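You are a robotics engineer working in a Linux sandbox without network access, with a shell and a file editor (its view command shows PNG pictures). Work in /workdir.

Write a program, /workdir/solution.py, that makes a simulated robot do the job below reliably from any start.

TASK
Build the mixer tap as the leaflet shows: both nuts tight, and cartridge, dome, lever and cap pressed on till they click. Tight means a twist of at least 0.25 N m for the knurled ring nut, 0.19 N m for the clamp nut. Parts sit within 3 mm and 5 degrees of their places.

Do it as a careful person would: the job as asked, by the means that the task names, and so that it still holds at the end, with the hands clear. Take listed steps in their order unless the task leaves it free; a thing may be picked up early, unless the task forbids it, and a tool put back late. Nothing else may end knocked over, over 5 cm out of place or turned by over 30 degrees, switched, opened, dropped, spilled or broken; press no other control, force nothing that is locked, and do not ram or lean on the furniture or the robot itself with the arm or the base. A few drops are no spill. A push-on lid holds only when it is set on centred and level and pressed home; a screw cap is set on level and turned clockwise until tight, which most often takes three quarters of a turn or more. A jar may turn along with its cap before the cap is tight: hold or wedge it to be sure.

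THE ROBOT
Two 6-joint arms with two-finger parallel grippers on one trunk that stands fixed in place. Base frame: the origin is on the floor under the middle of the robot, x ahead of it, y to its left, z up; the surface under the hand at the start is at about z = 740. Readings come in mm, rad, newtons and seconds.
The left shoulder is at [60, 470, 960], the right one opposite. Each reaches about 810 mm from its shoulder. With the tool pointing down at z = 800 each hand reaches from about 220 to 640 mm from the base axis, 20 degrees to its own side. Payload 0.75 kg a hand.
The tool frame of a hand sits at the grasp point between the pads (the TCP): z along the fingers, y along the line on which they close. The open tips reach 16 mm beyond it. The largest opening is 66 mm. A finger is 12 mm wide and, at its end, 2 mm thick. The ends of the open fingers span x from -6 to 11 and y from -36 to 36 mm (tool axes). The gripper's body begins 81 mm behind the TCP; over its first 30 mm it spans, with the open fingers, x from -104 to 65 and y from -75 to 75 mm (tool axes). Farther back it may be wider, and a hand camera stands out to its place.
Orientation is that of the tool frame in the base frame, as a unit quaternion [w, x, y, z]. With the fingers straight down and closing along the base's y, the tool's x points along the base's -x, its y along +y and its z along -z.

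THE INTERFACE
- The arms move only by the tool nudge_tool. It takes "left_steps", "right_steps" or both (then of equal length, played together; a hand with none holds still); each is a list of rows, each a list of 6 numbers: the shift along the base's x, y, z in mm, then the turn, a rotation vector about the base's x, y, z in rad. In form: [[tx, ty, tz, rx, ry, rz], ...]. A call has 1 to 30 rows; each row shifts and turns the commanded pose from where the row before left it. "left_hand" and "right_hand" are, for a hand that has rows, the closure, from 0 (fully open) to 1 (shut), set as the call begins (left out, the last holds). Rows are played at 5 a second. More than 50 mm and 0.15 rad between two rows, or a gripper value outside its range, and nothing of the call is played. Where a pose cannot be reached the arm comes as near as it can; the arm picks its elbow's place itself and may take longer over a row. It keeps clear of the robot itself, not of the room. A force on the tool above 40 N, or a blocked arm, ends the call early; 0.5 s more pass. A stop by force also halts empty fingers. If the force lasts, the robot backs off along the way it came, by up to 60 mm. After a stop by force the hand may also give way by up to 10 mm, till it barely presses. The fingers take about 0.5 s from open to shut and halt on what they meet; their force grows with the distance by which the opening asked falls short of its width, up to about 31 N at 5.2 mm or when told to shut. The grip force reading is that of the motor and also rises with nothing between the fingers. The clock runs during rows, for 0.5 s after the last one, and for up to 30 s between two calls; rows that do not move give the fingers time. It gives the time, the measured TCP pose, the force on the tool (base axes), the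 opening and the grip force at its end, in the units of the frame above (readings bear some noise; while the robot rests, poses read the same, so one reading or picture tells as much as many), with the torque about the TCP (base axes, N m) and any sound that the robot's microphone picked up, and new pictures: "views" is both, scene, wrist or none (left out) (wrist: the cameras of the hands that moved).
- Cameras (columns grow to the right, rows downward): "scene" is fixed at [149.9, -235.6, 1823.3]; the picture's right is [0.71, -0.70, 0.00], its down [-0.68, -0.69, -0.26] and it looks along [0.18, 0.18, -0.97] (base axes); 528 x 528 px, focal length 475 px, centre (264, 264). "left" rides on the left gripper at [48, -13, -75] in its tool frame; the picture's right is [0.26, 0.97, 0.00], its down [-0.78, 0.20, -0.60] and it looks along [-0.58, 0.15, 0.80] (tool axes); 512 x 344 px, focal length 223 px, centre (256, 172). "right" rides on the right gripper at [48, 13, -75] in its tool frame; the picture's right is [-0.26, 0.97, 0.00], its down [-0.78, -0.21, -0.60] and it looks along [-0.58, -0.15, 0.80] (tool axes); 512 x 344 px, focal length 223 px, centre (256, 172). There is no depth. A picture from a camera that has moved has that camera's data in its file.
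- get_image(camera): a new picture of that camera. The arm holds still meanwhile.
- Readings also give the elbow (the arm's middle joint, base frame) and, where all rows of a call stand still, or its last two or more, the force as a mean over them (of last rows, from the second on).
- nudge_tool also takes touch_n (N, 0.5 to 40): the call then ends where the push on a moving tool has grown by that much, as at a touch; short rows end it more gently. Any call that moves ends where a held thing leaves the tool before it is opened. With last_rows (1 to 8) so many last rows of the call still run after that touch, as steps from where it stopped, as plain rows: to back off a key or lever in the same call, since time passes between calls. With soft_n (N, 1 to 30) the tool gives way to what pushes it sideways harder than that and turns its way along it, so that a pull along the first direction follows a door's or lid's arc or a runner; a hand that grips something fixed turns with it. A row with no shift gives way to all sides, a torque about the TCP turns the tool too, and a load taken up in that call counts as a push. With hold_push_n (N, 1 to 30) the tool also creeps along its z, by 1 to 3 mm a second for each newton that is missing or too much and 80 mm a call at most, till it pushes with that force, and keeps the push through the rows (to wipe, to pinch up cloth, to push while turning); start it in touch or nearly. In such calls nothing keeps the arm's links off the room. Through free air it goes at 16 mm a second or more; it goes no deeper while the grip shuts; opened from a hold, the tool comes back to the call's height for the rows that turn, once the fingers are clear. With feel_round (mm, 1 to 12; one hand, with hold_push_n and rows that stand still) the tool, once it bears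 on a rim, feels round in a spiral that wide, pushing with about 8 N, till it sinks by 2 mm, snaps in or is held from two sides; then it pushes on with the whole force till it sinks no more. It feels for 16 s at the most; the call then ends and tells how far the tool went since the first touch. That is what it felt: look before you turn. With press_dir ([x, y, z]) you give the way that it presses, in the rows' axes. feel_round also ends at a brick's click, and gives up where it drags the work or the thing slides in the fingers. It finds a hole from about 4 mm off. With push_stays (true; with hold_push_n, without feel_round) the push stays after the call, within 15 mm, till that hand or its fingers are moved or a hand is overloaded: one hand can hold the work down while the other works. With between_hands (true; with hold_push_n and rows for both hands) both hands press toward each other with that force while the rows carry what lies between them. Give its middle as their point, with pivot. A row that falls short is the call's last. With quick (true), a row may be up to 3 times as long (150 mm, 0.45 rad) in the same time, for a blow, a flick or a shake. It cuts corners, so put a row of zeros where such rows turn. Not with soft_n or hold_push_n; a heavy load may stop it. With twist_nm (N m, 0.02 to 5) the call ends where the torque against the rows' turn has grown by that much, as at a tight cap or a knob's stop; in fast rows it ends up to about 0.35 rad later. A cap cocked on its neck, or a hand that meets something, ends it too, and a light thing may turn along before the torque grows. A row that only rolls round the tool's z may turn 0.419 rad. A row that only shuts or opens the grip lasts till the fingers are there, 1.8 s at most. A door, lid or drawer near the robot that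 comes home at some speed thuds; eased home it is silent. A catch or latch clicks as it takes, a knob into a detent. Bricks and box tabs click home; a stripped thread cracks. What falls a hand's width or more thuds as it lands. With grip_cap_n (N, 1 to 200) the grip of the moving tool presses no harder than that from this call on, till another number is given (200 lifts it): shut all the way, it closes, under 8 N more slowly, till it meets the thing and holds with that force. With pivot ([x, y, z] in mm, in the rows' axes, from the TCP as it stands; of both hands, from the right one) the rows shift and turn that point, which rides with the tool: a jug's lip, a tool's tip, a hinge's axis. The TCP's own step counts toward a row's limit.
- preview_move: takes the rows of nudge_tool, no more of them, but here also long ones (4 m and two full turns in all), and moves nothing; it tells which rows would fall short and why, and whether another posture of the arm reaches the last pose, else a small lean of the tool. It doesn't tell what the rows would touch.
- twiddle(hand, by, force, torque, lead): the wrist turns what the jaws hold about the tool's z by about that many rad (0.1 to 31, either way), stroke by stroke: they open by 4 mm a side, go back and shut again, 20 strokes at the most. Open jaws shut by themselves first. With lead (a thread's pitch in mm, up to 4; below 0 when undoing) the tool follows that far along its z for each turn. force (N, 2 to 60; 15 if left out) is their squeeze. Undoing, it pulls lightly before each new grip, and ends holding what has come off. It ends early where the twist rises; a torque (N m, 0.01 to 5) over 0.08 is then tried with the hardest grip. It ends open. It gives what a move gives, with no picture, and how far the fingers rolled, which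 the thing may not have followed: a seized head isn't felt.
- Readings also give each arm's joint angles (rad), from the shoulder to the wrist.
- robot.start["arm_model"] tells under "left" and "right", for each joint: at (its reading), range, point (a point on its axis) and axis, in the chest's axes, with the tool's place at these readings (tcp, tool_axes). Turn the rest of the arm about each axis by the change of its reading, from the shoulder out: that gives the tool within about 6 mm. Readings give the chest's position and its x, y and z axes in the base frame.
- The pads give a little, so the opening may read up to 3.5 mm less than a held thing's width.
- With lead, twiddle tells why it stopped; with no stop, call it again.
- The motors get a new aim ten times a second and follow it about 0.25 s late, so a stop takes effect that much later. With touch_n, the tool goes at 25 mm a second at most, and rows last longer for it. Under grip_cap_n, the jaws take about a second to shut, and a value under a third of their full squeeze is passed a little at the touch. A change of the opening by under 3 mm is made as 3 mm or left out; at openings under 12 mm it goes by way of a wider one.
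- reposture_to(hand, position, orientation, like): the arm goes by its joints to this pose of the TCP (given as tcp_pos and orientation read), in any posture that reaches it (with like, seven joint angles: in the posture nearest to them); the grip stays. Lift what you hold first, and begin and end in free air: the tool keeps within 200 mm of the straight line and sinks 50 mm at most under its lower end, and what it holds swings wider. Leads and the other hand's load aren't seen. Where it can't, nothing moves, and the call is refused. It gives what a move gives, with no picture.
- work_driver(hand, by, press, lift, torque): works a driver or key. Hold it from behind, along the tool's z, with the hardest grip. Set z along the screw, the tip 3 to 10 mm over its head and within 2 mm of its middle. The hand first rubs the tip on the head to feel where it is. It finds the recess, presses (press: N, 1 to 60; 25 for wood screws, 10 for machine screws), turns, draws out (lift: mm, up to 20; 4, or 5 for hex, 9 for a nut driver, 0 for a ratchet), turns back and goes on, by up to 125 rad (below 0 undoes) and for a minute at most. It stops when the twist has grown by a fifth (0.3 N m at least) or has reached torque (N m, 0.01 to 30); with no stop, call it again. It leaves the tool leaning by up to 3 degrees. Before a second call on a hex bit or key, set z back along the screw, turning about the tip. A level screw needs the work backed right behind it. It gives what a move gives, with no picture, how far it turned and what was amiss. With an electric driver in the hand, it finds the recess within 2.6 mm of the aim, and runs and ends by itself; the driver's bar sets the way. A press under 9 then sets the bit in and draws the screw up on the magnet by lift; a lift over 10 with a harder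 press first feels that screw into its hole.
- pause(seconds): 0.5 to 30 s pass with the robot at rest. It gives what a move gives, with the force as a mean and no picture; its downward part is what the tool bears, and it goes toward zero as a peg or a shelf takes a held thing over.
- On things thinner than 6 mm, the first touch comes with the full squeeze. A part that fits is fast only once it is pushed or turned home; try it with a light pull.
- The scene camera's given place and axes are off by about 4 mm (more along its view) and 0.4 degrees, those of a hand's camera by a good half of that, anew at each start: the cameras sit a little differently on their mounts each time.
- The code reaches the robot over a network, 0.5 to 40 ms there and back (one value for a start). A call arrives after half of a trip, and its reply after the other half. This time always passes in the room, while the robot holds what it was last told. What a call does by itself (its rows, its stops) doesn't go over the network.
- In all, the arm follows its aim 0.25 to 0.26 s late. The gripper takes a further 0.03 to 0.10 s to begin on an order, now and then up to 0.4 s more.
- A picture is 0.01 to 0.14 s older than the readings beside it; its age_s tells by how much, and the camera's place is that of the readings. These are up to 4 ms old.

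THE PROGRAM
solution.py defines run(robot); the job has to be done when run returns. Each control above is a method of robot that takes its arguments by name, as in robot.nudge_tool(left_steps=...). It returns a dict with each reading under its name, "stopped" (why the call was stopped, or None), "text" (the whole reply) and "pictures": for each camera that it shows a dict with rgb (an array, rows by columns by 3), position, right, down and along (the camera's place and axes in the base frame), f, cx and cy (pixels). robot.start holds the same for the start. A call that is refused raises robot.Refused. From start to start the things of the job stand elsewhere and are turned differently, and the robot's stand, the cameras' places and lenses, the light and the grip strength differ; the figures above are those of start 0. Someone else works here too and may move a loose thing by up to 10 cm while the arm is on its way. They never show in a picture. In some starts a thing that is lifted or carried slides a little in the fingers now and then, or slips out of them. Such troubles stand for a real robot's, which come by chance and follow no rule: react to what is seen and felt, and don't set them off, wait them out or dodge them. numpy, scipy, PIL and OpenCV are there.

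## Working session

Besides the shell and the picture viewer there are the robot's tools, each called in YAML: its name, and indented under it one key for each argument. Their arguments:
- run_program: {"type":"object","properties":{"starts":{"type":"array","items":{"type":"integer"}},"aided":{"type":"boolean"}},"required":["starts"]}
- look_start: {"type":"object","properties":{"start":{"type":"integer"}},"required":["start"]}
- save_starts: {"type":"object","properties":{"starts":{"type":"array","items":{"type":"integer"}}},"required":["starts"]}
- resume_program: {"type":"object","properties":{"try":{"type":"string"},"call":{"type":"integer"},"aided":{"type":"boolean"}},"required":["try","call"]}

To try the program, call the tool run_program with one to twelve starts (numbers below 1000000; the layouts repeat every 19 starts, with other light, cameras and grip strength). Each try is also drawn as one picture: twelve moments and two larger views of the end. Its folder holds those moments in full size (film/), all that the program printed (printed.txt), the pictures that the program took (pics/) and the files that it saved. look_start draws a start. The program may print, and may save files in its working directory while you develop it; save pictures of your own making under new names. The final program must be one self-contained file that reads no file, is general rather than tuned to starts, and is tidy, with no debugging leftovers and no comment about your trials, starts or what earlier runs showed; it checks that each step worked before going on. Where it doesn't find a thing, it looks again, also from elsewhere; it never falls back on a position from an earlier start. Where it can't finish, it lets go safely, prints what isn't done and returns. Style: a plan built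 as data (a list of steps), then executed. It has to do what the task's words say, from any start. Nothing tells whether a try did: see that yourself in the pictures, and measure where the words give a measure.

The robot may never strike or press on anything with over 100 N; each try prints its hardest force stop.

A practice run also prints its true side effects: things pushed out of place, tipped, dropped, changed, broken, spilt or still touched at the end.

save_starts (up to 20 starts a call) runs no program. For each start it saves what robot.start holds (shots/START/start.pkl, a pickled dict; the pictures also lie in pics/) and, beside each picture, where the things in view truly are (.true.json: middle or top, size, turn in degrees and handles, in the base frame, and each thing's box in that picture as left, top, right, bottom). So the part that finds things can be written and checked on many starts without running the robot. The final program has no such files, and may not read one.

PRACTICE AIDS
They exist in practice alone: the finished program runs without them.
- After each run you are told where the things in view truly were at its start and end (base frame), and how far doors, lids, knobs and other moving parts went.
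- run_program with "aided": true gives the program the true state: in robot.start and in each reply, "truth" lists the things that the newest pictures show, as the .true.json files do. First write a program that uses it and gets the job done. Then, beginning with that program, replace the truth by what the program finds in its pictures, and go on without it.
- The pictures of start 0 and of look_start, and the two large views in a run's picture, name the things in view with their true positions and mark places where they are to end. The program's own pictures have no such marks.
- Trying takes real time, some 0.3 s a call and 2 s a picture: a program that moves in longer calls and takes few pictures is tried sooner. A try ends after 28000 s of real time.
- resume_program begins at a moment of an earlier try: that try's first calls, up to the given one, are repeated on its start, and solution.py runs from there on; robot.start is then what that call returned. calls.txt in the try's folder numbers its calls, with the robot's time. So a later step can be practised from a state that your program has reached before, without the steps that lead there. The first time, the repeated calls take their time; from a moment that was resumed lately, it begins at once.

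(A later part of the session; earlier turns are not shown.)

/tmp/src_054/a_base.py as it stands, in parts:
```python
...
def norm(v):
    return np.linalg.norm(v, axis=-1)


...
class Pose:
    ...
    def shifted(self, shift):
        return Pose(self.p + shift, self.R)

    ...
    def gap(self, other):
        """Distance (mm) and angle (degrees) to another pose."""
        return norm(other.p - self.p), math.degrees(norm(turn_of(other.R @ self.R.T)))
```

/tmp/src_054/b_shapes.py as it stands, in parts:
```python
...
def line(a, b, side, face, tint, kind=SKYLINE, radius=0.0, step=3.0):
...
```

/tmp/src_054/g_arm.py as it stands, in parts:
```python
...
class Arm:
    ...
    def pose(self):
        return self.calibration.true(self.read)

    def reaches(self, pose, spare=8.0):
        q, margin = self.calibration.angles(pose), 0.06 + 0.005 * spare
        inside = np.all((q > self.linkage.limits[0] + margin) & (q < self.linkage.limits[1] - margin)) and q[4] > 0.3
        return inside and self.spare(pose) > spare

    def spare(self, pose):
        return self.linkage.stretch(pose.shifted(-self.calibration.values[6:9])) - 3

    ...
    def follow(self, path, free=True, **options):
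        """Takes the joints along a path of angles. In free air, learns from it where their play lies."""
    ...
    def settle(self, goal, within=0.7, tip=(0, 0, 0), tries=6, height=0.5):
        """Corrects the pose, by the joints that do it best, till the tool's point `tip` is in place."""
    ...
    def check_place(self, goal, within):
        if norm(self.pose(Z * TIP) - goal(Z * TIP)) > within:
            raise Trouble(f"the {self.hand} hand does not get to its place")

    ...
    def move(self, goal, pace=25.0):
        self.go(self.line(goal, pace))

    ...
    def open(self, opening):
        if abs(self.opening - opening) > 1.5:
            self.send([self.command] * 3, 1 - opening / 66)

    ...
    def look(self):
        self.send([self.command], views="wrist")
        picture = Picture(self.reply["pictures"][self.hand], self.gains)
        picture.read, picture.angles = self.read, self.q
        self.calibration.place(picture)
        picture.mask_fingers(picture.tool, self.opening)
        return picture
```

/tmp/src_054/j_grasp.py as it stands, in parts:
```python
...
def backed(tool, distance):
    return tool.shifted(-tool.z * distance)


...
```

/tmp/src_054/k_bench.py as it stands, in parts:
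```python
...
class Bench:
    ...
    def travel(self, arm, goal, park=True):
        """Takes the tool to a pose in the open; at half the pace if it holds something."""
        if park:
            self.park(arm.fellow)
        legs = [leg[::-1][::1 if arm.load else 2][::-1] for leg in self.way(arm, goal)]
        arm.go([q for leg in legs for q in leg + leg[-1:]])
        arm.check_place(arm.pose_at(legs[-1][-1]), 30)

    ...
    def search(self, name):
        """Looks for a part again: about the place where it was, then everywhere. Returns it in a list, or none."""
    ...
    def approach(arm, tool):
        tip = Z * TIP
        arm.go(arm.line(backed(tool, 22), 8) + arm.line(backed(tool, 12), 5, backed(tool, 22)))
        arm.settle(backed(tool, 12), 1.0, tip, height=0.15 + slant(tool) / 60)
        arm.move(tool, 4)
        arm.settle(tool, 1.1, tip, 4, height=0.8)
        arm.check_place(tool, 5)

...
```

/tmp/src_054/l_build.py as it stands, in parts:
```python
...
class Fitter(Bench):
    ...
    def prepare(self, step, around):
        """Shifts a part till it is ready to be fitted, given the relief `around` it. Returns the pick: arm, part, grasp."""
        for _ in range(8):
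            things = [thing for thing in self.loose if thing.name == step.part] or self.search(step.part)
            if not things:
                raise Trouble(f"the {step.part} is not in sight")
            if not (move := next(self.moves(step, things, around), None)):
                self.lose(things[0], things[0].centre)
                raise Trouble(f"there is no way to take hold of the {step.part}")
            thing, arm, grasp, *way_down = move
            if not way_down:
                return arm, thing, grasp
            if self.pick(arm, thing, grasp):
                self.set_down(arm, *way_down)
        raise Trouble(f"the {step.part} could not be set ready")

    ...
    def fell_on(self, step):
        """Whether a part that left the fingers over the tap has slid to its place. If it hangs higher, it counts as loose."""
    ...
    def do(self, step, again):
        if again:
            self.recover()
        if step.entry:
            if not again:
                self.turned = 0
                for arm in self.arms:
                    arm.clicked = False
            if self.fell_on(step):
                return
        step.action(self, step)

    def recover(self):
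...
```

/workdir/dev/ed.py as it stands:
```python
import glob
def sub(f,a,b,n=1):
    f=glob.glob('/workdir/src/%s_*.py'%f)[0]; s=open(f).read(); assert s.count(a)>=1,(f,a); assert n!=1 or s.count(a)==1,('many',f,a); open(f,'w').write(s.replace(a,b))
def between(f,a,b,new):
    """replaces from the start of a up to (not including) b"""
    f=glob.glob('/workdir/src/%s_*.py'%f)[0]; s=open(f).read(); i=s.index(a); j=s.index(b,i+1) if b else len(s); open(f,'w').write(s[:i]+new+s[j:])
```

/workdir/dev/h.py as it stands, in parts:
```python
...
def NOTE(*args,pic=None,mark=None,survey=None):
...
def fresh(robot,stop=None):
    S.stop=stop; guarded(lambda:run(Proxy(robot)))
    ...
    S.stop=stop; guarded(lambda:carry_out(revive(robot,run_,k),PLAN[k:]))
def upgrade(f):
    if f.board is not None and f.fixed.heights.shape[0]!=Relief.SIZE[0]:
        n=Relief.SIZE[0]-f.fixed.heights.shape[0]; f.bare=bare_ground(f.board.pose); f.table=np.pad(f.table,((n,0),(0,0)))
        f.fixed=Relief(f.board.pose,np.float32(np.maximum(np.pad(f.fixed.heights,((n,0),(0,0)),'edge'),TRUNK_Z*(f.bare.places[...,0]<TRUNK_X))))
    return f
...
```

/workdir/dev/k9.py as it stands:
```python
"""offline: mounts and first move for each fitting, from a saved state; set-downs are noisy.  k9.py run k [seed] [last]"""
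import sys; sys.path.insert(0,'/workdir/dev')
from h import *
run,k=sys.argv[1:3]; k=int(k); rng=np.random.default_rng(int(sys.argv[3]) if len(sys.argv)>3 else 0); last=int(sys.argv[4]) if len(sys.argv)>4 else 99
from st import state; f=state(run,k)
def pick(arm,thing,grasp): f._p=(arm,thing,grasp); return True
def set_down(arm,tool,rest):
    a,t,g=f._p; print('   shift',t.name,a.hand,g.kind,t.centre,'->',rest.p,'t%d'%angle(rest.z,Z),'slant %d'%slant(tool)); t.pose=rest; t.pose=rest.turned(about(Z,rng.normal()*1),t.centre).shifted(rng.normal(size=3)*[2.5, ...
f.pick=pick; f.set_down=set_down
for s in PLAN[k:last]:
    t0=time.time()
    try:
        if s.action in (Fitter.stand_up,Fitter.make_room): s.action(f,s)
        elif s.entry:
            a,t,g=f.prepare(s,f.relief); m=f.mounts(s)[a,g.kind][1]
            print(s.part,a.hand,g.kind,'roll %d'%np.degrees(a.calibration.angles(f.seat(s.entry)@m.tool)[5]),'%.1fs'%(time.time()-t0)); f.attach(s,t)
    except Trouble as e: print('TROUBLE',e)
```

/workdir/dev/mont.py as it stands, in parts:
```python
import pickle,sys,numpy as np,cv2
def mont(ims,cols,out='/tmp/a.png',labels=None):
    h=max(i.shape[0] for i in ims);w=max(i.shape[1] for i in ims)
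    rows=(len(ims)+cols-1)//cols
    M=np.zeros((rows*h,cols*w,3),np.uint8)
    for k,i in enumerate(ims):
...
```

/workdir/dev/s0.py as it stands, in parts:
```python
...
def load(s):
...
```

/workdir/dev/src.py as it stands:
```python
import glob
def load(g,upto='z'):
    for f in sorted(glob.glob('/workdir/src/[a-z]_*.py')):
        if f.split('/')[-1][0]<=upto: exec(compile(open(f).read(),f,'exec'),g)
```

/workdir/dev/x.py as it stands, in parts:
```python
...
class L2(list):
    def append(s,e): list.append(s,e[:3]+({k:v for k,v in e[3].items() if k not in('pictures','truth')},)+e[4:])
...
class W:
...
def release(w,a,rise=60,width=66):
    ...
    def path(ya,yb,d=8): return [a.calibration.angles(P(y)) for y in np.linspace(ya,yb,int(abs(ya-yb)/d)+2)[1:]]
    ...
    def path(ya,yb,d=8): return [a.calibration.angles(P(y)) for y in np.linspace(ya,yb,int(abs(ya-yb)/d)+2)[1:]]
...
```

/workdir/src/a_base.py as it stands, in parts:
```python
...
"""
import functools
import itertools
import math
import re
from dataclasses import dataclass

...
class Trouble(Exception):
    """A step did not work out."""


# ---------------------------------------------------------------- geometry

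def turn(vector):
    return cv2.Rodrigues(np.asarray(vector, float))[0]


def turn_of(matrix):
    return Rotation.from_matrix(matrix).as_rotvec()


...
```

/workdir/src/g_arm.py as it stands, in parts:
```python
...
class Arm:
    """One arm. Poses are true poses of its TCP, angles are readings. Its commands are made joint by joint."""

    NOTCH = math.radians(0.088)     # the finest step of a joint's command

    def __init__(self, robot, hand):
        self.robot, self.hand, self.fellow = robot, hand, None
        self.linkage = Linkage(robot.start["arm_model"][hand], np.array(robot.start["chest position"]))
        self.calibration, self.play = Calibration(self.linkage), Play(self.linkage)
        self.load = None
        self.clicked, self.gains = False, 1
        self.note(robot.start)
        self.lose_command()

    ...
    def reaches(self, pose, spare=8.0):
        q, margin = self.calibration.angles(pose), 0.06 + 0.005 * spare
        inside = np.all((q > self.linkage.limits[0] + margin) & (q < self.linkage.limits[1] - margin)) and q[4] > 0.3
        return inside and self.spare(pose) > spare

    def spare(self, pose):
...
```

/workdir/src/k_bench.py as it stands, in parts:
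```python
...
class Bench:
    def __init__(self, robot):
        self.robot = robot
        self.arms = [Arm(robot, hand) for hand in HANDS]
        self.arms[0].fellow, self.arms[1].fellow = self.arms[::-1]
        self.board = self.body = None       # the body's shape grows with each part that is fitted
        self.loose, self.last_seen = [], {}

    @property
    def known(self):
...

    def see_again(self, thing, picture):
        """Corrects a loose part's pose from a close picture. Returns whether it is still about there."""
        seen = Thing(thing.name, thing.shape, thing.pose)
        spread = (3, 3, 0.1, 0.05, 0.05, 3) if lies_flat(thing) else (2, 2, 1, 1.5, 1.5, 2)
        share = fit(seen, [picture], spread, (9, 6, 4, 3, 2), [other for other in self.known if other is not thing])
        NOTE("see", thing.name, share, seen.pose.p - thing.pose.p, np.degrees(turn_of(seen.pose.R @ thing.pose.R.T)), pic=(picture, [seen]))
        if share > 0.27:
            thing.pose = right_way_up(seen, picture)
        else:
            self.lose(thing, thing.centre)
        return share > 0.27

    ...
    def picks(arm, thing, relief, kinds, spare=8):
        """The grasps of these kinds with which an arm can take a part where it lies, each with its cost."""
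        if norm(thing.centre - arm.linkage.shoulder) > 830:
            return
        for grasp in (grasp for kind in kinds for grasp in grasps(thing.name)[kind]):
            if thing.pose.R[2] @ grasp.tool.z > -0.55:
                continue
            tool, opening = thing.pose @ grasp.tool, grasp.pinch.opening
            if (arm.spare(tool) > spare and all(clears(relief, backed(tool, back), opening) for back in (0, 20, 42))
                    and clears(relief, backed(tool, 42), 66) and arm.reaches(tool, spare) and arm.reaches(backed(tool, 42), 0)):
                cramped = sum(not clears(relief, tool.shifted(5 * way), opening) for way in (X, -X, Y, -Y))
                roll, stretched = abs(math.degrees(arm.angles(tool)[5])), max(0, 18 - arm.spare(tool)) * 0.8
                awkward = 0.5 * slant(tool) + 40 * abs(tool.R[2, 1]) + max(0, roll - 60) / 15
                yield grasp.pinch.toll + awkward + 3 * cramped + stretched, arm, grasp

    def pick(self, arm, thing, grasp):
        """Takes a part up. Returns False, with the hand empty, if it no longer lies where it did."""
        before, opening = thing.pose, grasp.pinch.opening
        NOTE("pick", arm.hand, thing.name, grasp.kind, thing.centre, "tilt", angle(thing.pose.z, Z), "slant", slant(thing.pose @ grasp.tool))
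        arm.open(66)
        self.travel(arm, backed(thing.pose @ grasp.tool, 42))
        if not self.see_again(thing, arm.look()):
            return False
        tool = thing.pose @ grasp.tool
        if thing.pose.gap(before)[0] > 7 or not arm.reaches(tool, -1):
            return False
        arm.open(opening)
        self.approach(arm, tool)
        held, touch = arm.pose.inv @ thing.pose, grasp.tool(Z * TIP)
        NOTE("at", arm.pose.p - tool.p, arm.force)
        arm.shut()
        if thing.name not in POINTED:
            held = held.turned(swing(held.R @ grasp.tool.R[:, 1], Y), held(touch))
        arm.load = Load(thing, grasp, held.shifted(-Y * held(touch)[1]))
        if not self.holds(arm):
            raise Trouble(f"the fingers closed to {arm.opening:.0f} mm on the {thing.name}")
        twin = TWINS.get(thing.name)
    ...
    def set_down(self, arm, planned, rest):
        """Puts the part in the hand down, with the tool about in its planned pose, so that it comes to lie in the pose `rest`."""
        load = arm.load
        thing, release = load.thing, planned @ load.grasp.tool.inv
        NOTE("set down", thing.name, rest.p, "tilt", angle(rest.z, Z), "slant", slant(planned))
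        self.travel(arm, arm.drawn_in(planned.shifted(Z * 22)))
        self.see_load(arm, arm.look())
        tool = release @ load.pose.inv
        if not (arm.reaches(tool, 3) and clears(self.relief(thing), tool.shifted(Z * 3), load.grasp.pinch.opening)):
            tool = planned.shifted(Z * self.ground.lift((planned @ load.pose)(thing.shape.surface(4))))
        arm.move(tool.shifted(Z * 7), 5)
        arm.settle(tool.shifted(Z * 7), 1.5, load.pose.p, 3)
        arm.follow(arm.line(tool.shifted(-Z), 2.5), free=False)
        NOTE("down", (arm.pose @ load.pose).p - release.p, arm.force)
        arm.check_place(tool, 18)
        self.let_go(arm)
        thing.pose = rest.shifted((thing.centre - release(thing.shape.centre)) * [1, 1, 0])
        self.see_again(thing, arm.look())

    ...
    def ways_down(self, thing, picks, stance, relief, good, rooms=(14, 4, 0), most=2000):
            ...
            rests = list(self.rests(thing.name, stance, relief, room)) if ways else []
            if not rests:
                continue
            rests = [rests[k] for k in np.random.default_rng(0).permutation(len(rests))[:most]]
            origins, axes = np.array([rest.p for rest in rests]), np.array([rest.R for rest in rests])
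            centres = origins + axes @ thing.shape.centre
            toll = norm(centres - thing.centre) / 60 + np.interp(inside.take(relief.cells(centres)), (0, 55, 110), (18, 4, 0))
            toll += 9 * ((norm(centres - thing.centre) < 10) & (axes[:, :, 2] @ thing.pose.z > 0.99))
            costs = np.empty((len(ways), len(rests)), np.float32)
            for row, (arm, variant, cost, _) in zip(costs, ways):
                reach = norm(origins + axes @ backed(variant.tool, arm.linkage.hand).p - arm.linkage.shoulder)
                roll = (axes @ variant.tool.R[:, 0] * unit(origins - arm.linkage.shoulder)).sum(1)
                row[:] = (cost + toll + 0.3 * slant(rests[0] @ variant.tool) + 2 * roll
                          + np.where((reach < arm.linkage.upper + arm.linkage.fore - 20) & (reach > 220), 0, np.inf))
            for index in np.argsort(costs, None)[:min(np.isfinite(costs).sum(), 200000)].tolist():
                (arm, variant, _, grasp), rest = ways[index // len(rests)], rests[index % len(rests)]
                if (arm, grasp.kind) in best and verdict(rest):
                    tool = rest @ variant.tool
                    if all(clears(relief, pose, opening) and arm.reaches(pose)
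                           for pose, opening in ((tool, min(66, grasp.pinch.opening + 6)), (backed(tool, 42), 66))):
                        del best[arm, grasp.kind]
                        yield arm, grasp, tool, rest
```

```bash
cd /workdir; cat runs/054_start212/printed.txt; cat runs/054_start218/printed.txt; sed -n 1,200p src/i_find.py
```

```text
stand the cartridge up, so that it cannot roll: the right arm was stopped: stopped in row 6 (right hand): the held thing left the tool; the commanded pose is now the measured one
fit the base ring: the right arm was stopped: stopped in row 5 (right hand): the force on the tool passed its limit at 40 N (the readings are from after the stop); the commanded pose is now the measured one
fit the base ring: the right arm was stopped: stopped in row 3 (right hand): the force on the tool passed its limit at 48 N (the readings are from after the stop); the commanded pose is now the measured one
fit the base ring: the right arm was stopped: stopped in row 6 (right hand): the force on the tool passed its limit at 40 N (the readings are from after the stop); the commanded pose is now the measured one
fit the base ring: the right arm was stopped: stopped in row 5 (right hand): the force on the tool passed its limit at 40 N (the readings are from after the stop); the commanded pose is now the measured one
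fit the base ring: the right hand does not get to its place
fit the base ring: the right hand does not get to its place
not done: fit the base ring; fit the lower slide ring; make room for the spout; fit the spout; fit the upper slide ring; start the ring nut; point the spout to the front; tighten the ring nut; check the spout's heading; set the cartridge in; click the cartridge home; start the clamp nut; tighten the clamp nut; fit the limiter ring; set the dome on; click the dome home; set the lever on; click the lever home; set the cap on; click the cap home; take the hands away
fit the spout: the right hand does not get to its place
fit the spout: the right hand does not get to its place
fit the spout: the right hand does not get to its place
fit the spout: the right hand does not get to its place
fit the spout: the right hand does not get to its place
fit the spout: the right hand does not get to its place
not done: fit the spout; fit the upper slide ring; start the ring nut; point the spout to the front; tighten the ring nut; check the spout's heading; set the cartridge in; click the cartridge home; start the clamp nut; tighten the clamp nut; fit the limiter ring; set the dome on; click the dome home; set the lever on; click the lever home; set the cap on; click the cap home; take the hands away


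# ---------------------------------------------------------------- finding things

PALE, BLACK, WHITE, SCARLET, YELLOW, AZURE, BARE, EVERY = range(8)
COLOURS = {"base seal": BLACK, "cap": BLACK, "slide ring": WHITE, "limiter ring": SCARLET, "clamp nut": YELLOW, "cartridge": AZURE}
BOARD_COLOUR = np.array([75, 78, 82])
LEAFLET_FOOT = np.array([(0, y, 0) for y in np.linspace(-210, 210, 40)])
LEAFLET_SLOPE = 2.1     # the steepest that it stands


def seek(thing, pictures, shifts, yaws, blur):
    """Tries the outline of a thing that stands level at all shifts and yaws, and fits it. Returns the share that is seen."""
    start, options = thing.pose, []
    for yaw in yaws:
        thing.pose, scores = start.turned(about(Z, yaw)), np.zeros(len(shifts))
        for picture in pictures:
            points, _, normals, _, weights, rows = (values[::4] for values in picture.expect(thing))
            rise = picture.rise(blur, picture.project(points + shifts[:, None]), normals, thing.shape.wires[rows, 12:15])
            scores += np.clip(rise * 8 * blur, 0, 1) @ weights
        options.append((scores.max(), thing.pose.shifted(shifts[scores.argmax()])))
    thing.pose = max(options, key=lambda option: option[0])[1]
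    return fit(thing, pictures, ON_A_SURFACE, (8, 5, 3, 2))


def tones(colours):
    """Redness, blueness and lightness."""
    red, green, blue = np.moveaxis(np.log(colours + 4), -1, 0)
    return np.stack([red - green, blue - green, green], -1)


def white_balance(pictures, board):
    """The gains that give the board its standard colour, whatever the light and the camera's cast."""
    points = board.pose(grid(steps(-95, 95, 10), steps(-330, 330, 10), [0]))
    colours = np.concatenate([p.sample(p.project(points), p.rgb)[p.shows(p.project(points))] for p in pictures])
    return BOARD_COLOUR / np.exp(np.median(np.log(colours + 0.5) - np.log(colours + 0.5)[:, 1:2], 0)) / np.median(colours[:, 1])


class Haze:
    """For each point in the space over the table: the share of the pictures that show each colour there."""

    LAYER, LAYERS = 6.0, 15

    def __init__(self, pictures, ground):
        self.ground, (rows, columns) = ground, Relief.SIZE
        votes = np.zeros((2, self.LAYERS, rows, columns, 4), np.float32)
        for picture in pictures:
            red, blue, light = np.moveaxis(tones(picture.image) - np.float32(tones(BOARD_COLOUR)), -1, 0)
            grey = (red > 0.075) & (red < 0.32) & (blue > -0.4)
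            masks = np.stack([(red > 0.075) & (red < 0.6) & (blue > -0.7), grey & (light < 0.2), grey & (light > 0.65), red > 0.7,
                              (blue < -0.7) & (red < 0.7), blue > 0.15, (red < 0.075) & (abs(blue + 0.1) < 0.25), red < 9], -1)
            rays = unit(np.c_[grid(*map(np.arange, red.shape))[:, ::-1] - picture.centre, np.full(red.size, picture.f)])
            weight = np.clip(-rays @ picture.camera.R[2] - 0.45, 0, 1).reshape(red.shape) * widened(picture.free, -12)
            masks = masks * np.float32(weight[..., None] * (250 / (picture.camera.p[2] - TABLE_Z)) ** 2)
            halves = [np.ascontiguousarray(half) for half in np.split(masks, 2, -1)]
            lens = np.array([[picture.f, 0, picture.centre[0]], [0, picture.f, picture.centre[1]], Z]) @ picture.camera.R.T
            for layer in range(self.LAYERS):
                first = ground.board([*LOW + Relief.CELL / 2, TABLE_Z - BOARD_Z + layer * self.LAYER]) - picture.camera.p
                plane = lens @ np.c_[ground.board.R[:, 1::-1] * Relief.CELL, first]
                ahead = np.uint8(plane[2, 0] * np.arange(columns) + plane[2, 1] * np.arange(rows)[:, None] > -plane[2, 2])
                for total, half in zip(votes, halves):
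                    seen = cv2.warpPerspective(half, plane, (columns, rows), flags=cv2.WARP_INVERSE_MAP | cv2.INTER_NEAREST)
                    cv2.add(total[layer], seen, total[layer], ahead)
        votes[1, ..., 3] += 0.01
        self.shares = np.empty((EVERY, self.LAYERS, rows, columns), np.float32)
        for colour, shares in enumerate(self.shares):
            shares[:] = votes[colour // 4, ..., colour % 4] / votes[1, ..., 3]
        self.shares[PALE] *= TABLE_Z + self.LAYER * np.arange(self.LAYERS)[:, None, None] > ground.heights - 2

    def voxels(self, points):
        layers = np.clip(np.rint((points[..., 2] - TABLE_Z) / self.LAYER), 0, self.LAYERS - 1).astype(np.int32)
        return layers * np.int32(Relief.SIZE.prod()) + self.ground.cells(points)

    def contrast(self, colour, points, ways, across=((-2.5, 4),)):
        """How much more of a colour there is inside an outline than outside."""
        inside, outside = (sum(self.shares[colour].take(self.voxels(points + k * ways)) for k in side) for side in zip(*across))
        return (inside - outside).mean(-1) / len(across)

    def rate(self, colour, shape, wires, poses):
        origins, axes = np.array([pose.p for pose in poses]), np.array([pose.R.T for pose in poses])
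        points, ways, _ = outline(wires, axes[:, :, 2] * 400 + shape.centre)
        return self.contrast(colour, points @ axes + origins[:, None], ways @ axes, ((-1.5, 2), (-3.5, 5)))

    def scan(self, colour, points, ways, places):
        """The mean contrast of an outline about the origin, when it is put at each of the places."""
        origin, shares = self.ground.board([1, 1, TABLE_Z - BOARD_Z]), self.shares[colour]
        inside, outside = (self.voxels(origin + points + k * ways) - self.voxels(origin) for k in (-2.5, 4))
        voxels = self.voxels(places)[:, None]
        return (shares.take(voxels + inside, mode="clip") - shares.take(voxels + outside, mode="clip")).mean(1)


def find_leaflet(haze):
    """The leaflet's foot, a pale straight edge behind the board. Returns the heights of the leaflet."""
    ground, options = haze.ground, []
    places = ground.board(grid(steps(105, 250, 3), steps(-200, 200, 8), [TABLE_Z - BOARD_Z]))
    ends = np.array([(x, y, 1.7 * x) for x in (5, 10, 15, 20) for y in (-210, 210)])
    points, ways = np.r_[LEAFLET_FOOT, ends], np.r_[LEAFLET_FOOT * 0 - X, unit(ends * Y)] * 1.5
    for yaw in np.arange(-24, 24.1, 1.5):
        R = ground.board.R @ about(Z, yaw)
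        scores = haze.contrast(PALE, points @ R.T + places[:, None], ways @ R.T)
        options.append((scores.max(), Pose(places[scores.argmax()], R)))
    score, foot = max(options, key=lambda option: option[0])
    local = foot.inv(ground.places)
    return np.float32(TABLE_Z + np.clip(local[..., 0] * LEAFLET_SLOPE, 0, 280) * (abs(local[..., 1]) < 220) * (score > 0.15))


def find_table(haze):
    """Which cells lie over the table."""
    bare = widened(widened(np.uint8(haze.shares[BARE, 1] > 0.7), -10), 10)
    patches = cv2.findContours(bare, cv2.RETR_EXTERNAL, cv2.CHAIN_APPROX_SIMPLE)[0]
    patches = [patch for patch in patches if cv2.contourArea(patch) > 1000 and LOW[0] + patch[:, 0, 1].max() * Relief.CELL > 0]
    if not patches:
        raise Trouble("the table is not in sight")
    hull = cv2.convexHull(np.concatenate(patches))
    return widened(cv2.fillConvexPoly(np.zeros_like(bare), hull, 1), -8)


def skyline(shape, axes, colour, count=48):
    """The numbers of some wires that show from above and border on the colour."""
    eye = axes.T @ Z * 400 + shape.centre
    points, ways, shown = outline(shape.wires, eye)
    beside = Shape.beside(shape.wires, points, ways)
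    shown &= (colour == PALE) | np.all(shape.wires[:, 12:15] == shape.wires[0, 12:15], 1)
    rows = np.flatnonzero(shown & ~shape.hides(beside, eye) & (shape.depth(beside + 3.5 * ways) < 0))
    lengths = np.cumsum(shape.wires[rows, 17])
    return rows[np.searchsorted(lengths, np.linspace(0, lengths[-1], count, endpoint=False))]


def guesses(name, haze, free):
    """For each stance of a part the poses, at rest, in which it fits the haze best. `free` marks the cells to try."""
    shape, colour, ground = SHAPES[name], COLOURS.get(name, PALE), haze.ground
    hazy = widened((haze.shares[colour, :11].max(0) > 0.5) * free, min(shape.radius, 28))
    places = ground.places[::2, ::2][(hazy * free)[::2, ::2] > 0]
    for stance, rest in stances(name).items():
        if stance == "on its other side" and name not in POINTED or stance == "upside down" and name in RINGS:
            continue
        wires, spins = shape.wires[skyline(shape, rest.R, colour)], name in POINTED or "side" in stance
        points, ways, _ = outline(wires, rest.R[2] * 400 + shape.centre)
        turns = np.array([about(Z, yaw) for yaw in np.arange(0, 360, min(15, 700 / shape.radius) if spins else 360)])
        scores = np.array([haze.scan(colour, rest(points) @ R.T, ways @ (R @ rest.R).T, places) for R in turns])
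        which, where = np.unravel_index(np.argsort(-scores, None)[:200 if spins else 2000], scores.shape)
        if not len(where):
            return
        poses = come_to_rest(shape, places[where], turns[which] @ rest.R, ground)
        scores = haze.rate(colour, shape, wires, poses)
        marks = np.array([pose([shape.centre, shape.centre + 45 * Z] + [-shape.radius * X] * (name in POINTED)) for pose in poses])
        for _ in range(2 + (stance == "upright") * (1 + 2 * (colour == PALE))):
            best = scores.argmax()
            if scores[best] > 0.06:
                yield poses[best]
            scores[norm(marks - marks[best]).max(1) < max(12, shape.radius / 3)] = 0


def best_views(thing, pictures, count):
    """The pictures that show most of a thing's outline."""
    points = thing.pose(thing.shape.wires[::6, :3])
    merits = [(p.shows(p.project(points)) / norm(points - p.camera.p)).sum() for p in pictures]
    return [pictures[k] for k in np.argsort(merits)[::-1][:count] if merits[k] > 0]


def sharpness(shape, poses, pictures, blur=1.3):
    """For each of many poses of a shape, how well the pictures show its outline there."""
    wires = shape.wires[::1 + len(shape.wires) // 90]
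    origins, axes = np.array([pose.p for pose in poses])[:, None], np.array([pose.R.T for pose in poses])
    found, sought = 0, 1
    for picture in pictures:
        eyes = np.array([pose.inv(picture.camera.p) for pose in poses])
        points, ways, shown = outline(wires, eyes)
        middle = len(poses) // 2
        shown &= ~shape.hides(Shape.beside(wires, points[middle], ways[middle]), eyes[middle])
        pixels = picture.project(points @ axes + origins)
        normals = unit(picture.project((points + ways * 0.1) @ axes + origins) - pixels)
        rise, weights = np.maximum(picture.rise(blur, pixels, normals, wires[:, 12:15]), 0), shown * picture.shows(pixels) * wires[:, 17]
        found, sought = found + (rise / (rise + 0.1 / blur) * weights).sum(1), sought + weights.sum(1)
    return found / sought


def polish(thing, pictures, ground):
    """Slides and turns a part, at rest, to where its outline is sharpest."""
    shape = thing.shape
    for stride in (8, 8, 4) * (thing.name in POINTED) + (3, 3, 1.5):
        spins = thing.name in POINTED or abs(thing.pose.z[2]) < 0.3
        near = grid([-stride, 0, stride], [-stride, 0, stride], [-stride, 0, stride] if spins else [0])
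        axes = [about(Z, k * 50 / shape.radius) @ thing.pose.R for k in near[:, 2]]
        poses = come_to_rest(shape, thing.centre + near, axes, ground, (8, 8, 4, 2, 1))
        thing.pose = poses[sharpness(shape, poses, pictures).argmax()]


def lies_flat(thing):
    return any(abs(angle(thing.pose.z, Z) - angle(rest.z, Z)) < 1.5 for rest in stances(thing.name).values())


def examine(thing, pictures, ground, others=()):
    """Fits a part that lies at rest. Returns the share of its outline that is seen, and how much outline that is."""
    def fit_leaning(part):
        return fit(part, pictures, (3, 3, 2, 6, 6, 6), (5, 4, 3, 2, 2), others) - 0.05

    polish(thing, pictures, ground)
    share = fit(thing, pictures, (3, 3, 0.2, 0.1, 0.1, 5), (3, 2, 2), others) if lies_flat(thing) else fit_leaning(thing)
    if thing.name in POINTED and 0.2 < share < 0.6:     # it may have rolled against an edge
```

```bash
cd /workdir; sed -n 200,300p src/i_find.py; grep -n "class Thing" -A22 src/*.py | cut -d- -f3-
```

```text
    if thing.name in POINTED and 0.2 < share < 0.6:     # it may have rolled against an edge
        points = thing.shape.surface(4)
        for pose in [thing.pose.turned(about(thing.pose.R[:, 0], roll), thing.centre) for roll in (-45, -22, 22, 45)]:
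            rolled = Thing(thing.name, thing.shape, pose.shifted(Z * ground.lift(pose(points))))
            better = fit_leaning(rolled)
            if better > share + 0.03 and abs(ground.lift(rolled.pose(points))) < 2.5:
                thing.pose, share = rolled.pose, better
    return share, sum(p.expect(thing, others)[4].sum() for p in pictures)


def fit_in_hand(thing, picture, soft, others):
    """Fits a part between the fingers, where it may have slid or pivoted. Returns the share of its outline that is seen."""
    axes, held = np.kron(np.eye(2), picture.tool.R), picture.tool.inv @ thing.pose
    prior = axes @ stiffness((2, 1, 2, 5, 4, 2) if soft else (2, 0.4, 2, 0.7, 3, 2)) @ axes.T
    share = fit(thing, [picture], prior, (9, 6, 4, 3, 2), others)
    if share < 0.65:
        poses = [picture.tool @ held.turned(about(Y, pitch), Z * 12).shifted([x, 0, z])
                 for pitch, x, z in grid(range(-36, 37, 6), steps(-8, 8, 2.1), steps(-4, 8, 2.1))]
        doubt = 0 if thing.name in POINTED else 0.005       # for each degree: round parts seldom pivot far
        for k in np.argsort(-sharpness(thing.shape, poses, [picture], 2.5))[:4]:
            other = Thing(thing.name, thing.shape, poses[k])
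            better = fit(other, [picture], prior, (6, 4, 3, 2), others) - doubt * angle(other.pose.z, picture.tool.R @ held.z)
            if better > share + 0.12:
                thing.pose, share = other.pose, better
    return share


def right_way_up(thing, picture):
    """A part's pose, turned over if the face that shows in a close picture is not the one expected."""
    eye = unit(thing.pose.inv(picture.camera.p))
    if thing.name not in ("cap", "base ring") or abs(eye[2]) < 0.6:
        return thing.pose
    height = thing.shape.solids[-1].top

    def light(first, last):
        spokes = np.array([about(Z, k) @ X for k in range(0, 360, 15)])[:, None] * np.arange(first, last + 0.1, 0.5)[:, None]
        return np.log(picture.sample(picture.project(thing.pose(spokes + Z * height * (eye[2] > 0)))).sum(-1) + 10)

    if thing.name == "cap":     # its foot has a dark groove
        foot = np.median(light(9.5, 10.5).mean(1) - light(6, 8.5).min(1)) > 0.22
    else:                       # its foot is chamfered inside, its top outside
        inner, outer = (np.median(abs(np.diff(light(*band))), 0).max() for band in ((24, 25), (27, 28.5)))
        foot = inner > 2.5 * outer
    return thing.pose @ Pose(Z * height, about(X, 180)) if foot == (eye[2] > 0) else thing.pose


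def clash(a, b):
    near = norm(a.centre - b.centre) < a.shape.radius + b.shape.radius
    if not near:
        return False
    points = b.pose.inv(a.pose(a.shape.surface(4)))
    return norm(a.centre - b.centre) < 20 or (b.shape.depth(points) > 0).mean() > 0.04


def assign(options, names, things):
    """Chooses, from the options (share, amount of outline, thing), the parts with these names that stay clear of the things."""
    chosen = []
    for share, _, thing in sorted(options, key=lambda option: (0.3 - option[0]) * option[1] ** 0.4):
        wanted = names.count(thing.name) > sum(other.name == thing.name for _, other in chosen)
        if share > 0.3 and wanted and not any(clash(thing, other) for other in things + [other for _, other in chosen]):
            chosen.append((share, thing))
    for pair in itertools.combinations(range(len(chosen)), 2):
        a, b = (chosen[k] for k in pair)
        swapped = [max(((share, thing) for share, _, thing in options
                        if thing.name == named.name and norm((thing.centre - placed.centre)[:2]) < 8),
                       key=lambda option: option[0], default=(-1, None)) for named, placed in ((a[1], b[1]), (b[1], a[1]))]
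        if swapped[0][0] + swapped[1][0] > a[0] + b[0] + 0.01:
            chosen[pair[0]], chosen[pair[1]] = swapped
    return [thing for _, thing in chosen]


def find_parts(names, pictures, haze, free, known):
    """Returns those of the named parts that are found in the free cells, clear of the known things."""
    found = []
    for family in (COLOURS, POINTED, names, names):
        missing = [name for name in names if name in family]
        for thing in found:
            if thing.name in missing:
                missing.remove(thing.name)
        taken = np.uint8(Relief(haze.ground.board).plus(known[1:] + found, 4).heights > TABLE_Z)
        taken = cv2.drawContours(taken, cv2.findContours(taken, cv2.RETR_EXTERNAL, cv2.CHAIN_APPROX_SIMPLE)[0], -1, 1, -1)
        haze.shares[:BARE] *= free * (1 - taken)
        options = []
        for name in dict.fromkeys(missing):
            for pose in guesses(name, haze, free * (1 - taken)):
                thing = Thing(name, SHAPES[name], pose)
                if not any(clash(thing, other) for other in known[1:] + found):
                    options.append((*examine(thing, best_views(thing, pictures, 5), haze.ground, known[:2]), thing))
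        OPTIONS.extend(options)
        found += assign(options, missing, known[1:] + found)
    return found
src/b_shapes.py:184:class Thing:
    name: str
    shape: Shape
    pose: Pose

    @property
    def centre(self):
        return self.pose(self.shape.centre)
```

```bash
cd /workdir; sed -n 180,191p src/b_shapes.py; python3 - <<'E'
import sys; sys.path.insert(0,'dev')
from ed import *
sub('a','import functools\n','import contextlib\nimport functools\n')
sub('a','from dataclasses import dataclass','from dataclasses import dataclass, field')
sub('a','''    """A step did not work out."""
''','''    """A step did not work out."""


@contextlib.contextmanager
def noting(failures, choice):
    """Adds a choice to a list if it leads to trouble."""
    try:
        yield
    except Trouble:
        failures.append(choice)
        raise
''')
sub('b','''    pose: Pose

    @property
    def centre''','''    pose: Pose
    shunned: list = field(default_factory=list)     # the tool's poses in which it could not be reached

    @property
    def centre''')
sub('g','''    NOTCH = math.radians(0.088)     # the finest step of a joint's command
''','''    NOTCH = math.radians(0.088)     # the finest step of a joint's command
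    NEAR = 220.0                    # with its wrist nearer than this to its shoulder, the hand meets the arm's own base
''')
sub('g','''        return inside and self.spare(pose) > spare
''','''        return inside and spare < self.spare(pose) < self.linkage.upper + self.linkage.fore - self.NEAR - spare
''')
sub('k','(reach > 220)','(reach > arm.NEAR)')
sub('k','''        self.loose, self.last_seen = [], {}
''','''        self.loose, self.last_seen = [], {}
        self.blocked = []                   # the places where a part could not be set down
''')
sub('k','''    def see_again(self''','''    def seek_lost(self):
        for name in list(self.last_seen):
            self.search(name)

    def see_again(self''')
sub('k','''            tool, opening = thing.pose @ grasp.tool, grasp.pinch.opening
            if (arm''','''            tool, opening = thing.pose @ grasp.tool, grasp.pinch.opening
            if any(np.all(np.less(tool.gap(other), (30, 18))) for other in thing.shunned):
                continue
            if (arm''')
sub('k','''        self.travel(arm, backed(thing.pose @ grasp.tool, 42))
        if not self.see_again(thing, arm.look()):
            return False
        tool = thing.pose @ grasp.tool
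        if thing.pose.gap(before)[0] > 7 or not arm.reaches(tool, -1):
            return False
        arm.open(opening)
        self.approach(arm, tool)
''','''        with noting(thing.shunned, before @ grasp.tool):
            self.travel(arm, backed(before @ grasp.tool, 42))
            if not self.see_again(thing, arm.look()):
                return False
            tool = thing.pose @ grasp.tool
            if thing.pose.gap(before)[0] > 7 or not arm.reaches(tool, -1):
                return False
            arm.open(opening)
            self.approach(arm, tool)
''')
sub('k','''        arm.move(tool.shifted(Z * 7), 5)
        arm.settle(tool.shifted(Z * 7), 1.5, load.pose.p, 3)
        arm.follow(arm.line(tool.shifted(-Z), 2.5), free=False)
        NOTE("down", (arm.pose @ load.pose).p - release.p, arm.force)
        arm.check_place(tool, 18)
''','''        with noting(self.blocked, rest(thing.shape.centre)):
            arm.move(tool.shifted(Z * 7), 5)
            arm.settle(tool.shifted(Z * 7), 1.5, load.pose.p, 3)
            arm.follow(arm.line(tool.shifted(-Z), 2.5), free=False)
            NOTE("down", (arm.pose @ load.pose).p - release.p, arm.force)
            arm.check_place(tool, 18)
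''')
sub('k','''            costs = np.empty(''','''            toll += 40 * sum(norm(centres - place) < 50 for place in self.blocked)
            costs = np.empty(''')
sub('l','''        for _ in range(8):
            things =''','''        for _ in range(8):
            self.seek_lost()
            things =''')
sub('l','''            if self.fell_on(step):
                return
        step.action''','''            if self.fell_on(step):
                return
        self.seek_lost()
        step.action''')
E
cat dev/st.py; grep -n "def put_aside" -A8 src/l_build.py
```

```text
    return points, out, skyline | crease | (kind == FLANK)


@dataclass(eq=False)
class Thing:
    name: str
    shape: Shape
    pose: Pose

    @property
    def centre(self):
        return self.pose(self.shape.centre)
import sys; sys.path.insert(0,'/workdir/dev')
from h import *
def state(run,k):
    f=pickle.load(open(glob.glob('/workdir/runs/'+run.replace('_','_start'))[0]+'/m%d.pkl'%k,'rb')); f.fittings=[s for s in PLAN[k:] if s.entry]; f.fitted=[s for s in PLAN[:k] if s.entry]
    f.body.shape=assembled(f.fitted); f.finished=assembled(f.fitted+f.fittings)
    for t in f.loose: t.shape=SHAPES[t.name]
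    return upgrade(f)
def note(run,n):
    run=glob.glob('/workdir/runs/'+run.replace('_','_start'))[0]; d=pickle.load(open('%s/notes/%03d.pkl'%(run,int(n)),'rb'))
    return loadpic(*d[:3]),[Thing(n,SHAPES[n],p) for n,p in d[3]],d[4]
def part(f,name): return [t for t in f.loose if t.name==name][0]
509:    def put_aside(self, arm):
510-        thing = arm.load.thing
511-        thing.pose = arm.pose @ arm.load.pose
512-        for stance in stances(thing.name):
513-            for _, _, tool, rest in self.ways_down(thing, [(0, arm, arm.load.grasp)], stance, self.relief(thing, 7), lambda there: True):
514-                return self.set_down(arm, tool, rest)
515-        raise Trouble(f"there is no room for the {thing.name}")
516-
517-    def stand_back(self, _):
```

```bash
cd /workdir; python3 - <<'E'
import sys; sys.path.insert(0,'dev')
from ed import *
sub('k','''        self.blocked = []                   # the places where a part could not be set down''','''        self.bad_places = []                # where a part could not be taken up or set down''')
sub('k','self.blocked','self.bad_places',2)
sub('k','with noting(thing.shunned, before @ grasp.tool):','with noting(thing.shunned, before @ grasp.tool), noting(self.bad_places, thing.centre):')
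s=open('dev/h.py').read()
s=s.replace("def upgrade(f):\n","def upgrade(f):\n    f.__dict__.setdefault('bad_places',[])\n    for t in f.loose: t.__dict__.setdefault('shunned',[])\n")
open('dev/h.py','w').write(s)
E
cd /tmp/w; export OMP_NUM_THREADS=1 OPENBLAS_NUM_THREADS=1; ls /workdir/runs/*/m1.pkl | sed 's/.*runs.//;s/.m1.pkl//' | tr '\n' ' '; time python3 /workdir/dev/k9.py 055_218 1; python3 /workdir/dev/k9.py 055_218 5 0 8
```

```text
010_start12 031_start29 031_start31 033_start31 033_start32 033_start34 034_start39 034_start40 034_start41 035_start38 035_start40 035_start41 035_start44 035_start49 036_start57 036_start61 036_start65 036_start66 036_start67 036_start68 036_start69 036_start70 039_start77 039_start81 039_start82 039_start83 039_start84 039_start90 039_start91 039_start92 039_start93 039_start94 042_start100 042_start102 042_start104 042_start108 042_start109 042_start110 042_start113 042_start95 042_start97 042_start98 044_start114 044_start115 044_start116 044_start119 044_start121 044_start125 044_start127 044_start128 044_start131 044_start147 055_start218 base seal left (0, 10, 0) roll -2 0.5s
base ring left (0, 10, 0) roll -4 0.4s
slide ring left (0, 10, 0) roll -4 0.5s
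   shift dome right (0, -25, 0) [292.1 -37.9 768.3] -> [ 404.4 -232.4  756. ] t0 slant 25
   shift spout right (0, 0, 270) [ 474.9 -168.4  788.8] -> [248.8 -72.9 743.3] t6 slant 6
spout right (0, -20, 270) roll 133 0.7s
slide ring left (0, 10, 0) roll -4 0.4s
ring nut left (0, 10, 0) roll -4 0.5s
cartridge right (0, -15, 0) roll 152 0.5s
   shift clamp nut left (0, 20, 0) [511.2 353.9 761.2] -> [476.3 283.6 756. ] t0 slant 19
clamp nut left (0, -15, 0) roll -151 1.0s
limiter ring right (0, -15, 0) roll 152 0.4s
dome right (0, -15, 0) roll 152 0.3s
lever right (0, -15, 210) roll -157 0.5s
cap right (0, -15, 0) roll 152 0.4s
   shift dome right (0, -25, 0) [292.1 -37.9 768.3] -> [ 404.4 -232.4  756. ] t0 slant 25
   shift spout right (0, 0, 270) [ 474.9 -168.4  788.8] -> [248.8 -72.9 743.3] t6 slant 6
spout right (0, -20, 270) roll 133 0.7s
slide ring left (0, 10, 0) roll -4 0.4s
real	0m7.850s
user	0m7.621s
sys	0m0.171s
```

```bash
cd /tmp/w; export OMP_NUM_THREADS=1 OPENBLAS_NUM_THREADS=1; ls -d /workdir/runs/04[24]_start* | sed 's/.*runs.//;s/start//' | xargs -P2 -I{} sh -c 'python3 /workdir/dev/k9.py {} 1 > n9_{}.txt 2>&1'; for f in n9_*.txt; do echo $f shifts $(grep -c shift $f) $(grep -i "trouble\|error" $f); done
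```

```text
n9_042_100.txt shifts 6
n9_042_102.txt shifts 9
n9_042_104.txt shifts 3
n9_042_108.txt shifts 8
n9_042_109.txt shifts 9
n9_042_110.txt shifts 4
n9_042_113.txt shifts 7
n9_042_95.txt shifts 7
n9_042_97.txt shifts 8
n9_042_98.txt shifts 12
n9_044_114.txt shifts 7
n9_044_115.txt shifts 6
n9_044_116.txt shifts 8
n9_044_119.txt shifts 6
n9_044_121.txt shifts 9
n9_044_125.txt shifts 8
n9_044_127.txt shifts 8
n9_044_128.txt shifts 7
n9_044_131.txt shifts 5
n9_044_147.txt shifts 9
```

```bash
cd /workdir; cat > solution.py <<'E'
import sys; sys.path.insert(0,'/workdir/dev')
import h
def run(robot): h.fresh(robot,7)
E
```

```text
(no output)
```

run_program:
  starts: [212,218]

```text
start 212: the program ran to its end; ended at 514 s after 257 calls; force stops 0; side effects: none; picture: runs/058_start212/film.png
truly, at the start (base frame, mm): base seal middle [416.0, 26.0, 765.0], turned -90.0 degrees; base ring middle [516.0, 26.0, 762.0], turned -90.0 degrees; slide ring middle [416.0, 111.0, 766.0], turned -90.0 degrees; swivel spout middle [528.0, -300.0, 787.0], turned 0.0 degrees; slide ring middle [516.0, 111.0, 766.0], turned -90.0 degrees; limiter ring middle [355.0, -235.0, 755.0], turned -83.0 degrees; knurled ring nut middle [406.0, 233.0, 762.0], turned 97.0 degrees; tap cartridge middle [385.0, -62.0, 773.0], turned -18.0 degrees; clamp nut middle [498.0, 250.0, 762.0], turned -75.0 degrees; dome cover middle [346.0, -134.0, 767.0], turned -46.0 degrees; mixer lever middle [390.0, -370.0, 769.0], turned -36.0 degrees; lever cap middle [486.0, -461.0, 745.0], turned 177.0 degrees; tap body middle [491.0, -99.0, 820.0], turned -90.0 degrees; tap parts board middle [466.0, -99.0, 760.0], turned -90.0 degrees; fudge box middle [496.0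, -512.0, 749.0], turned -3.0 degrees; leaflet middle [777.0, -182.0, 873.0], turned -86.0 degrees
truly, at the end (base frame, mm): base seal middle [491.0, -99.0, 772.0], turned 180.0 degrees; base ring middle [491.0, -99.0, 781.0], turned 133.0 degrees; slide ring middle [416.0, 111.0, 766.0], turned -90.0 degrees; swivel spout middle [405.0, -100.0, 823.0], turned -89.0 degrees; slide ring middle [491.0, -99.0, 790.0], turned 135.0 degrees; limiter ring middle [355.0, -235.0, 755.0], turned -83.0 degrees; knurled ring nut middle [406.0, 233.0, 762.0], turned 97.0 degrees; tap cartridge middle [425.0, -217.0, 790.0], turned 167.0 degrees; dome cover middle [461.0, -398.0, 772.0], turned -42.0 degrees; mixer lever middle [390.0, -370.0, 769.0], turned -36.0 degrees; lever cap middle [486.0, -461.0, 745.0], turned 177.0 degrees; tap body middle [491.0, -99.0, 820.0], turned -90.0 degrees; tap parts board middle [466.0, -99.0, 760.0], turned -90.0 degrees; leaflet middle [777.0, -182.0, 873.0], turned -86.0 degrees; cup divider middle [493.0, 534.0, 806.0], turned -90.0 degrees
truly, parts that move: brown mailer left inner wall turns from 90 (shut) to 0 (open) degrees: 0 at the start, 0 to 0 on the way, 0 at the end; brown mailer left front ear turns from 90 (shut) to 0 (open) degrees: -0 at the start, -0 to -0 on the way, -0 at the end; brown mailer left wall top turns from 90 (shut) to 0 (open) degrees: 0 at the start, 0 to 0 on the way, 0 at the end; brown mailer left outer wall turns from 90 (shut) to 0 (open) degrees: -0 at the start, -0 to -0 on the way, -0 at the end; brown mailer left back ear turns from 90 (shut) to 0 (open) degrees: 0 at the start, 0 to 0 on the way, 0 at the end
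stopped as asked
clock 514 cpu 65 calls 257 rss 357

start 218: the program ran to its end; ended at 767 s after 369 calls; force stops 0; side effects: none; picture: runs/058_start218/film.png
truly, at the start (base frame, mm): base seal middle [366.0, 126.0, 765.0], turned -90.0 degrees; base ring middle [479.0, 137.0, 762.0], turned 172.0 degrees; slide ring middle [366.0, 211.0, 766.0], turned -90.0 degrees; swivel spout middle [478.0, -200.0, 787.0], turned 0.0 degrees; slide ring middle [466.0, 211.0, 766.0], turned -90.0 degrees; limiter ring middle [348.0, -114.0, 760.0], turned -90.0 degrees; knurled ring nut middle [410.0, 337.0, 762.0], turned 41.0 degrees; tap cartridge middle [411.0, -114.0, 790.0], turned -90.0 degrees; clamp nut middle [515.0, 347.0, 760.0], turned 75.0 degrees; dome cover middle [297.0, -43.0, 767.0], turned -118.0 degrees; mixer lever middle [348.0, -233.0, 769.0], turned 0.0 degrees; lever cap middle [377.0, -336.0, 761.0], turned 123.0 degrees; tap body middle [441.0, 1.0, 820.0], turned -90.0 degrees; tap parts board middle [416.0, 1.0, 760.0], turned -90.0 degrees; leaflet middle [726.0, -19.0, 873.0], turned -103.0 degrees; fudge box middle [446.0, -412.0, 749.0], turned -3.0 degrees
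truly, at the end (base frame, mm): base seal middle [441.0, 2.0, 772.0], turned -134.0 degrees; base ring middle [440.0, 1.0, 781.0], turned 146.0 degrees; slide ring middle [441.0, 2.0, 790.0], turned -44.0 degrees; swivel spout middle [355.0, 1.0, 830.0], turned -90.0 degrees; slide ring middle [442.0, 2.0, 797.0], turned -89.0 degrees; limiter ring middle [348.0, -114.0, 760.0], turned -90.0 degrees; knurled ring nut middle [410.0, 337.0, 762.0], turned 41.0 degrees; tap cartridge middle [411.0, -114.0, 790.0], turned -90.0 degrees; clamp nut middle [515.0, 348.0, 760.0], turned 74.0 degrees; dome cover middle [409.0, -238.0, 772.0], turned -121.0 degrees; mixer lever middle [348.0, -233.0, 769.0], turned 0.0 degrees; lever cap middle [377.0, -336.0, 761.0], turned 123.0 degrees; tap body middle [441.0, 1.0, 820.0], turned -90.0 degrees; tap parts board middle [416.0, 1.0, 760.0], turned -90.0 degrees; leaflet middle [726.0, -19.0, 873.0], turned -103.0 degrees
truly, parts that move: brown mailer left front ear turns from 90 (shut) to 0 (open) degrees: -0 at the start, -0 to -0 on the way, -0 at the end; brown mailer left inner wall turns from 90 (shut) to 0 (open) degrees: 0 at the start, 0 to 0 on the way, 0 at the end; brown mailer left wall top turns from 90 (shut) to 0 (open) degrees: 0 at the start, 0 to 0 on the way, 0 at the end; brown mailer left outer wall turns from 90 (shut) to 0 (open) degrees: -0 at the start, -0 to -0 on the way, -0 at the end
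fit the lower slide ring: the left arm was stopped: stopped in row 7 (left hand): the held thing left the tool; the commanded pose is now the measured one
fit the lower slide ring: the slide ring does not go on
fit the lower slide ring: the slide ring does not go on
stopped as asked
clock 766 cpu 71 calls 369 rss 449
```

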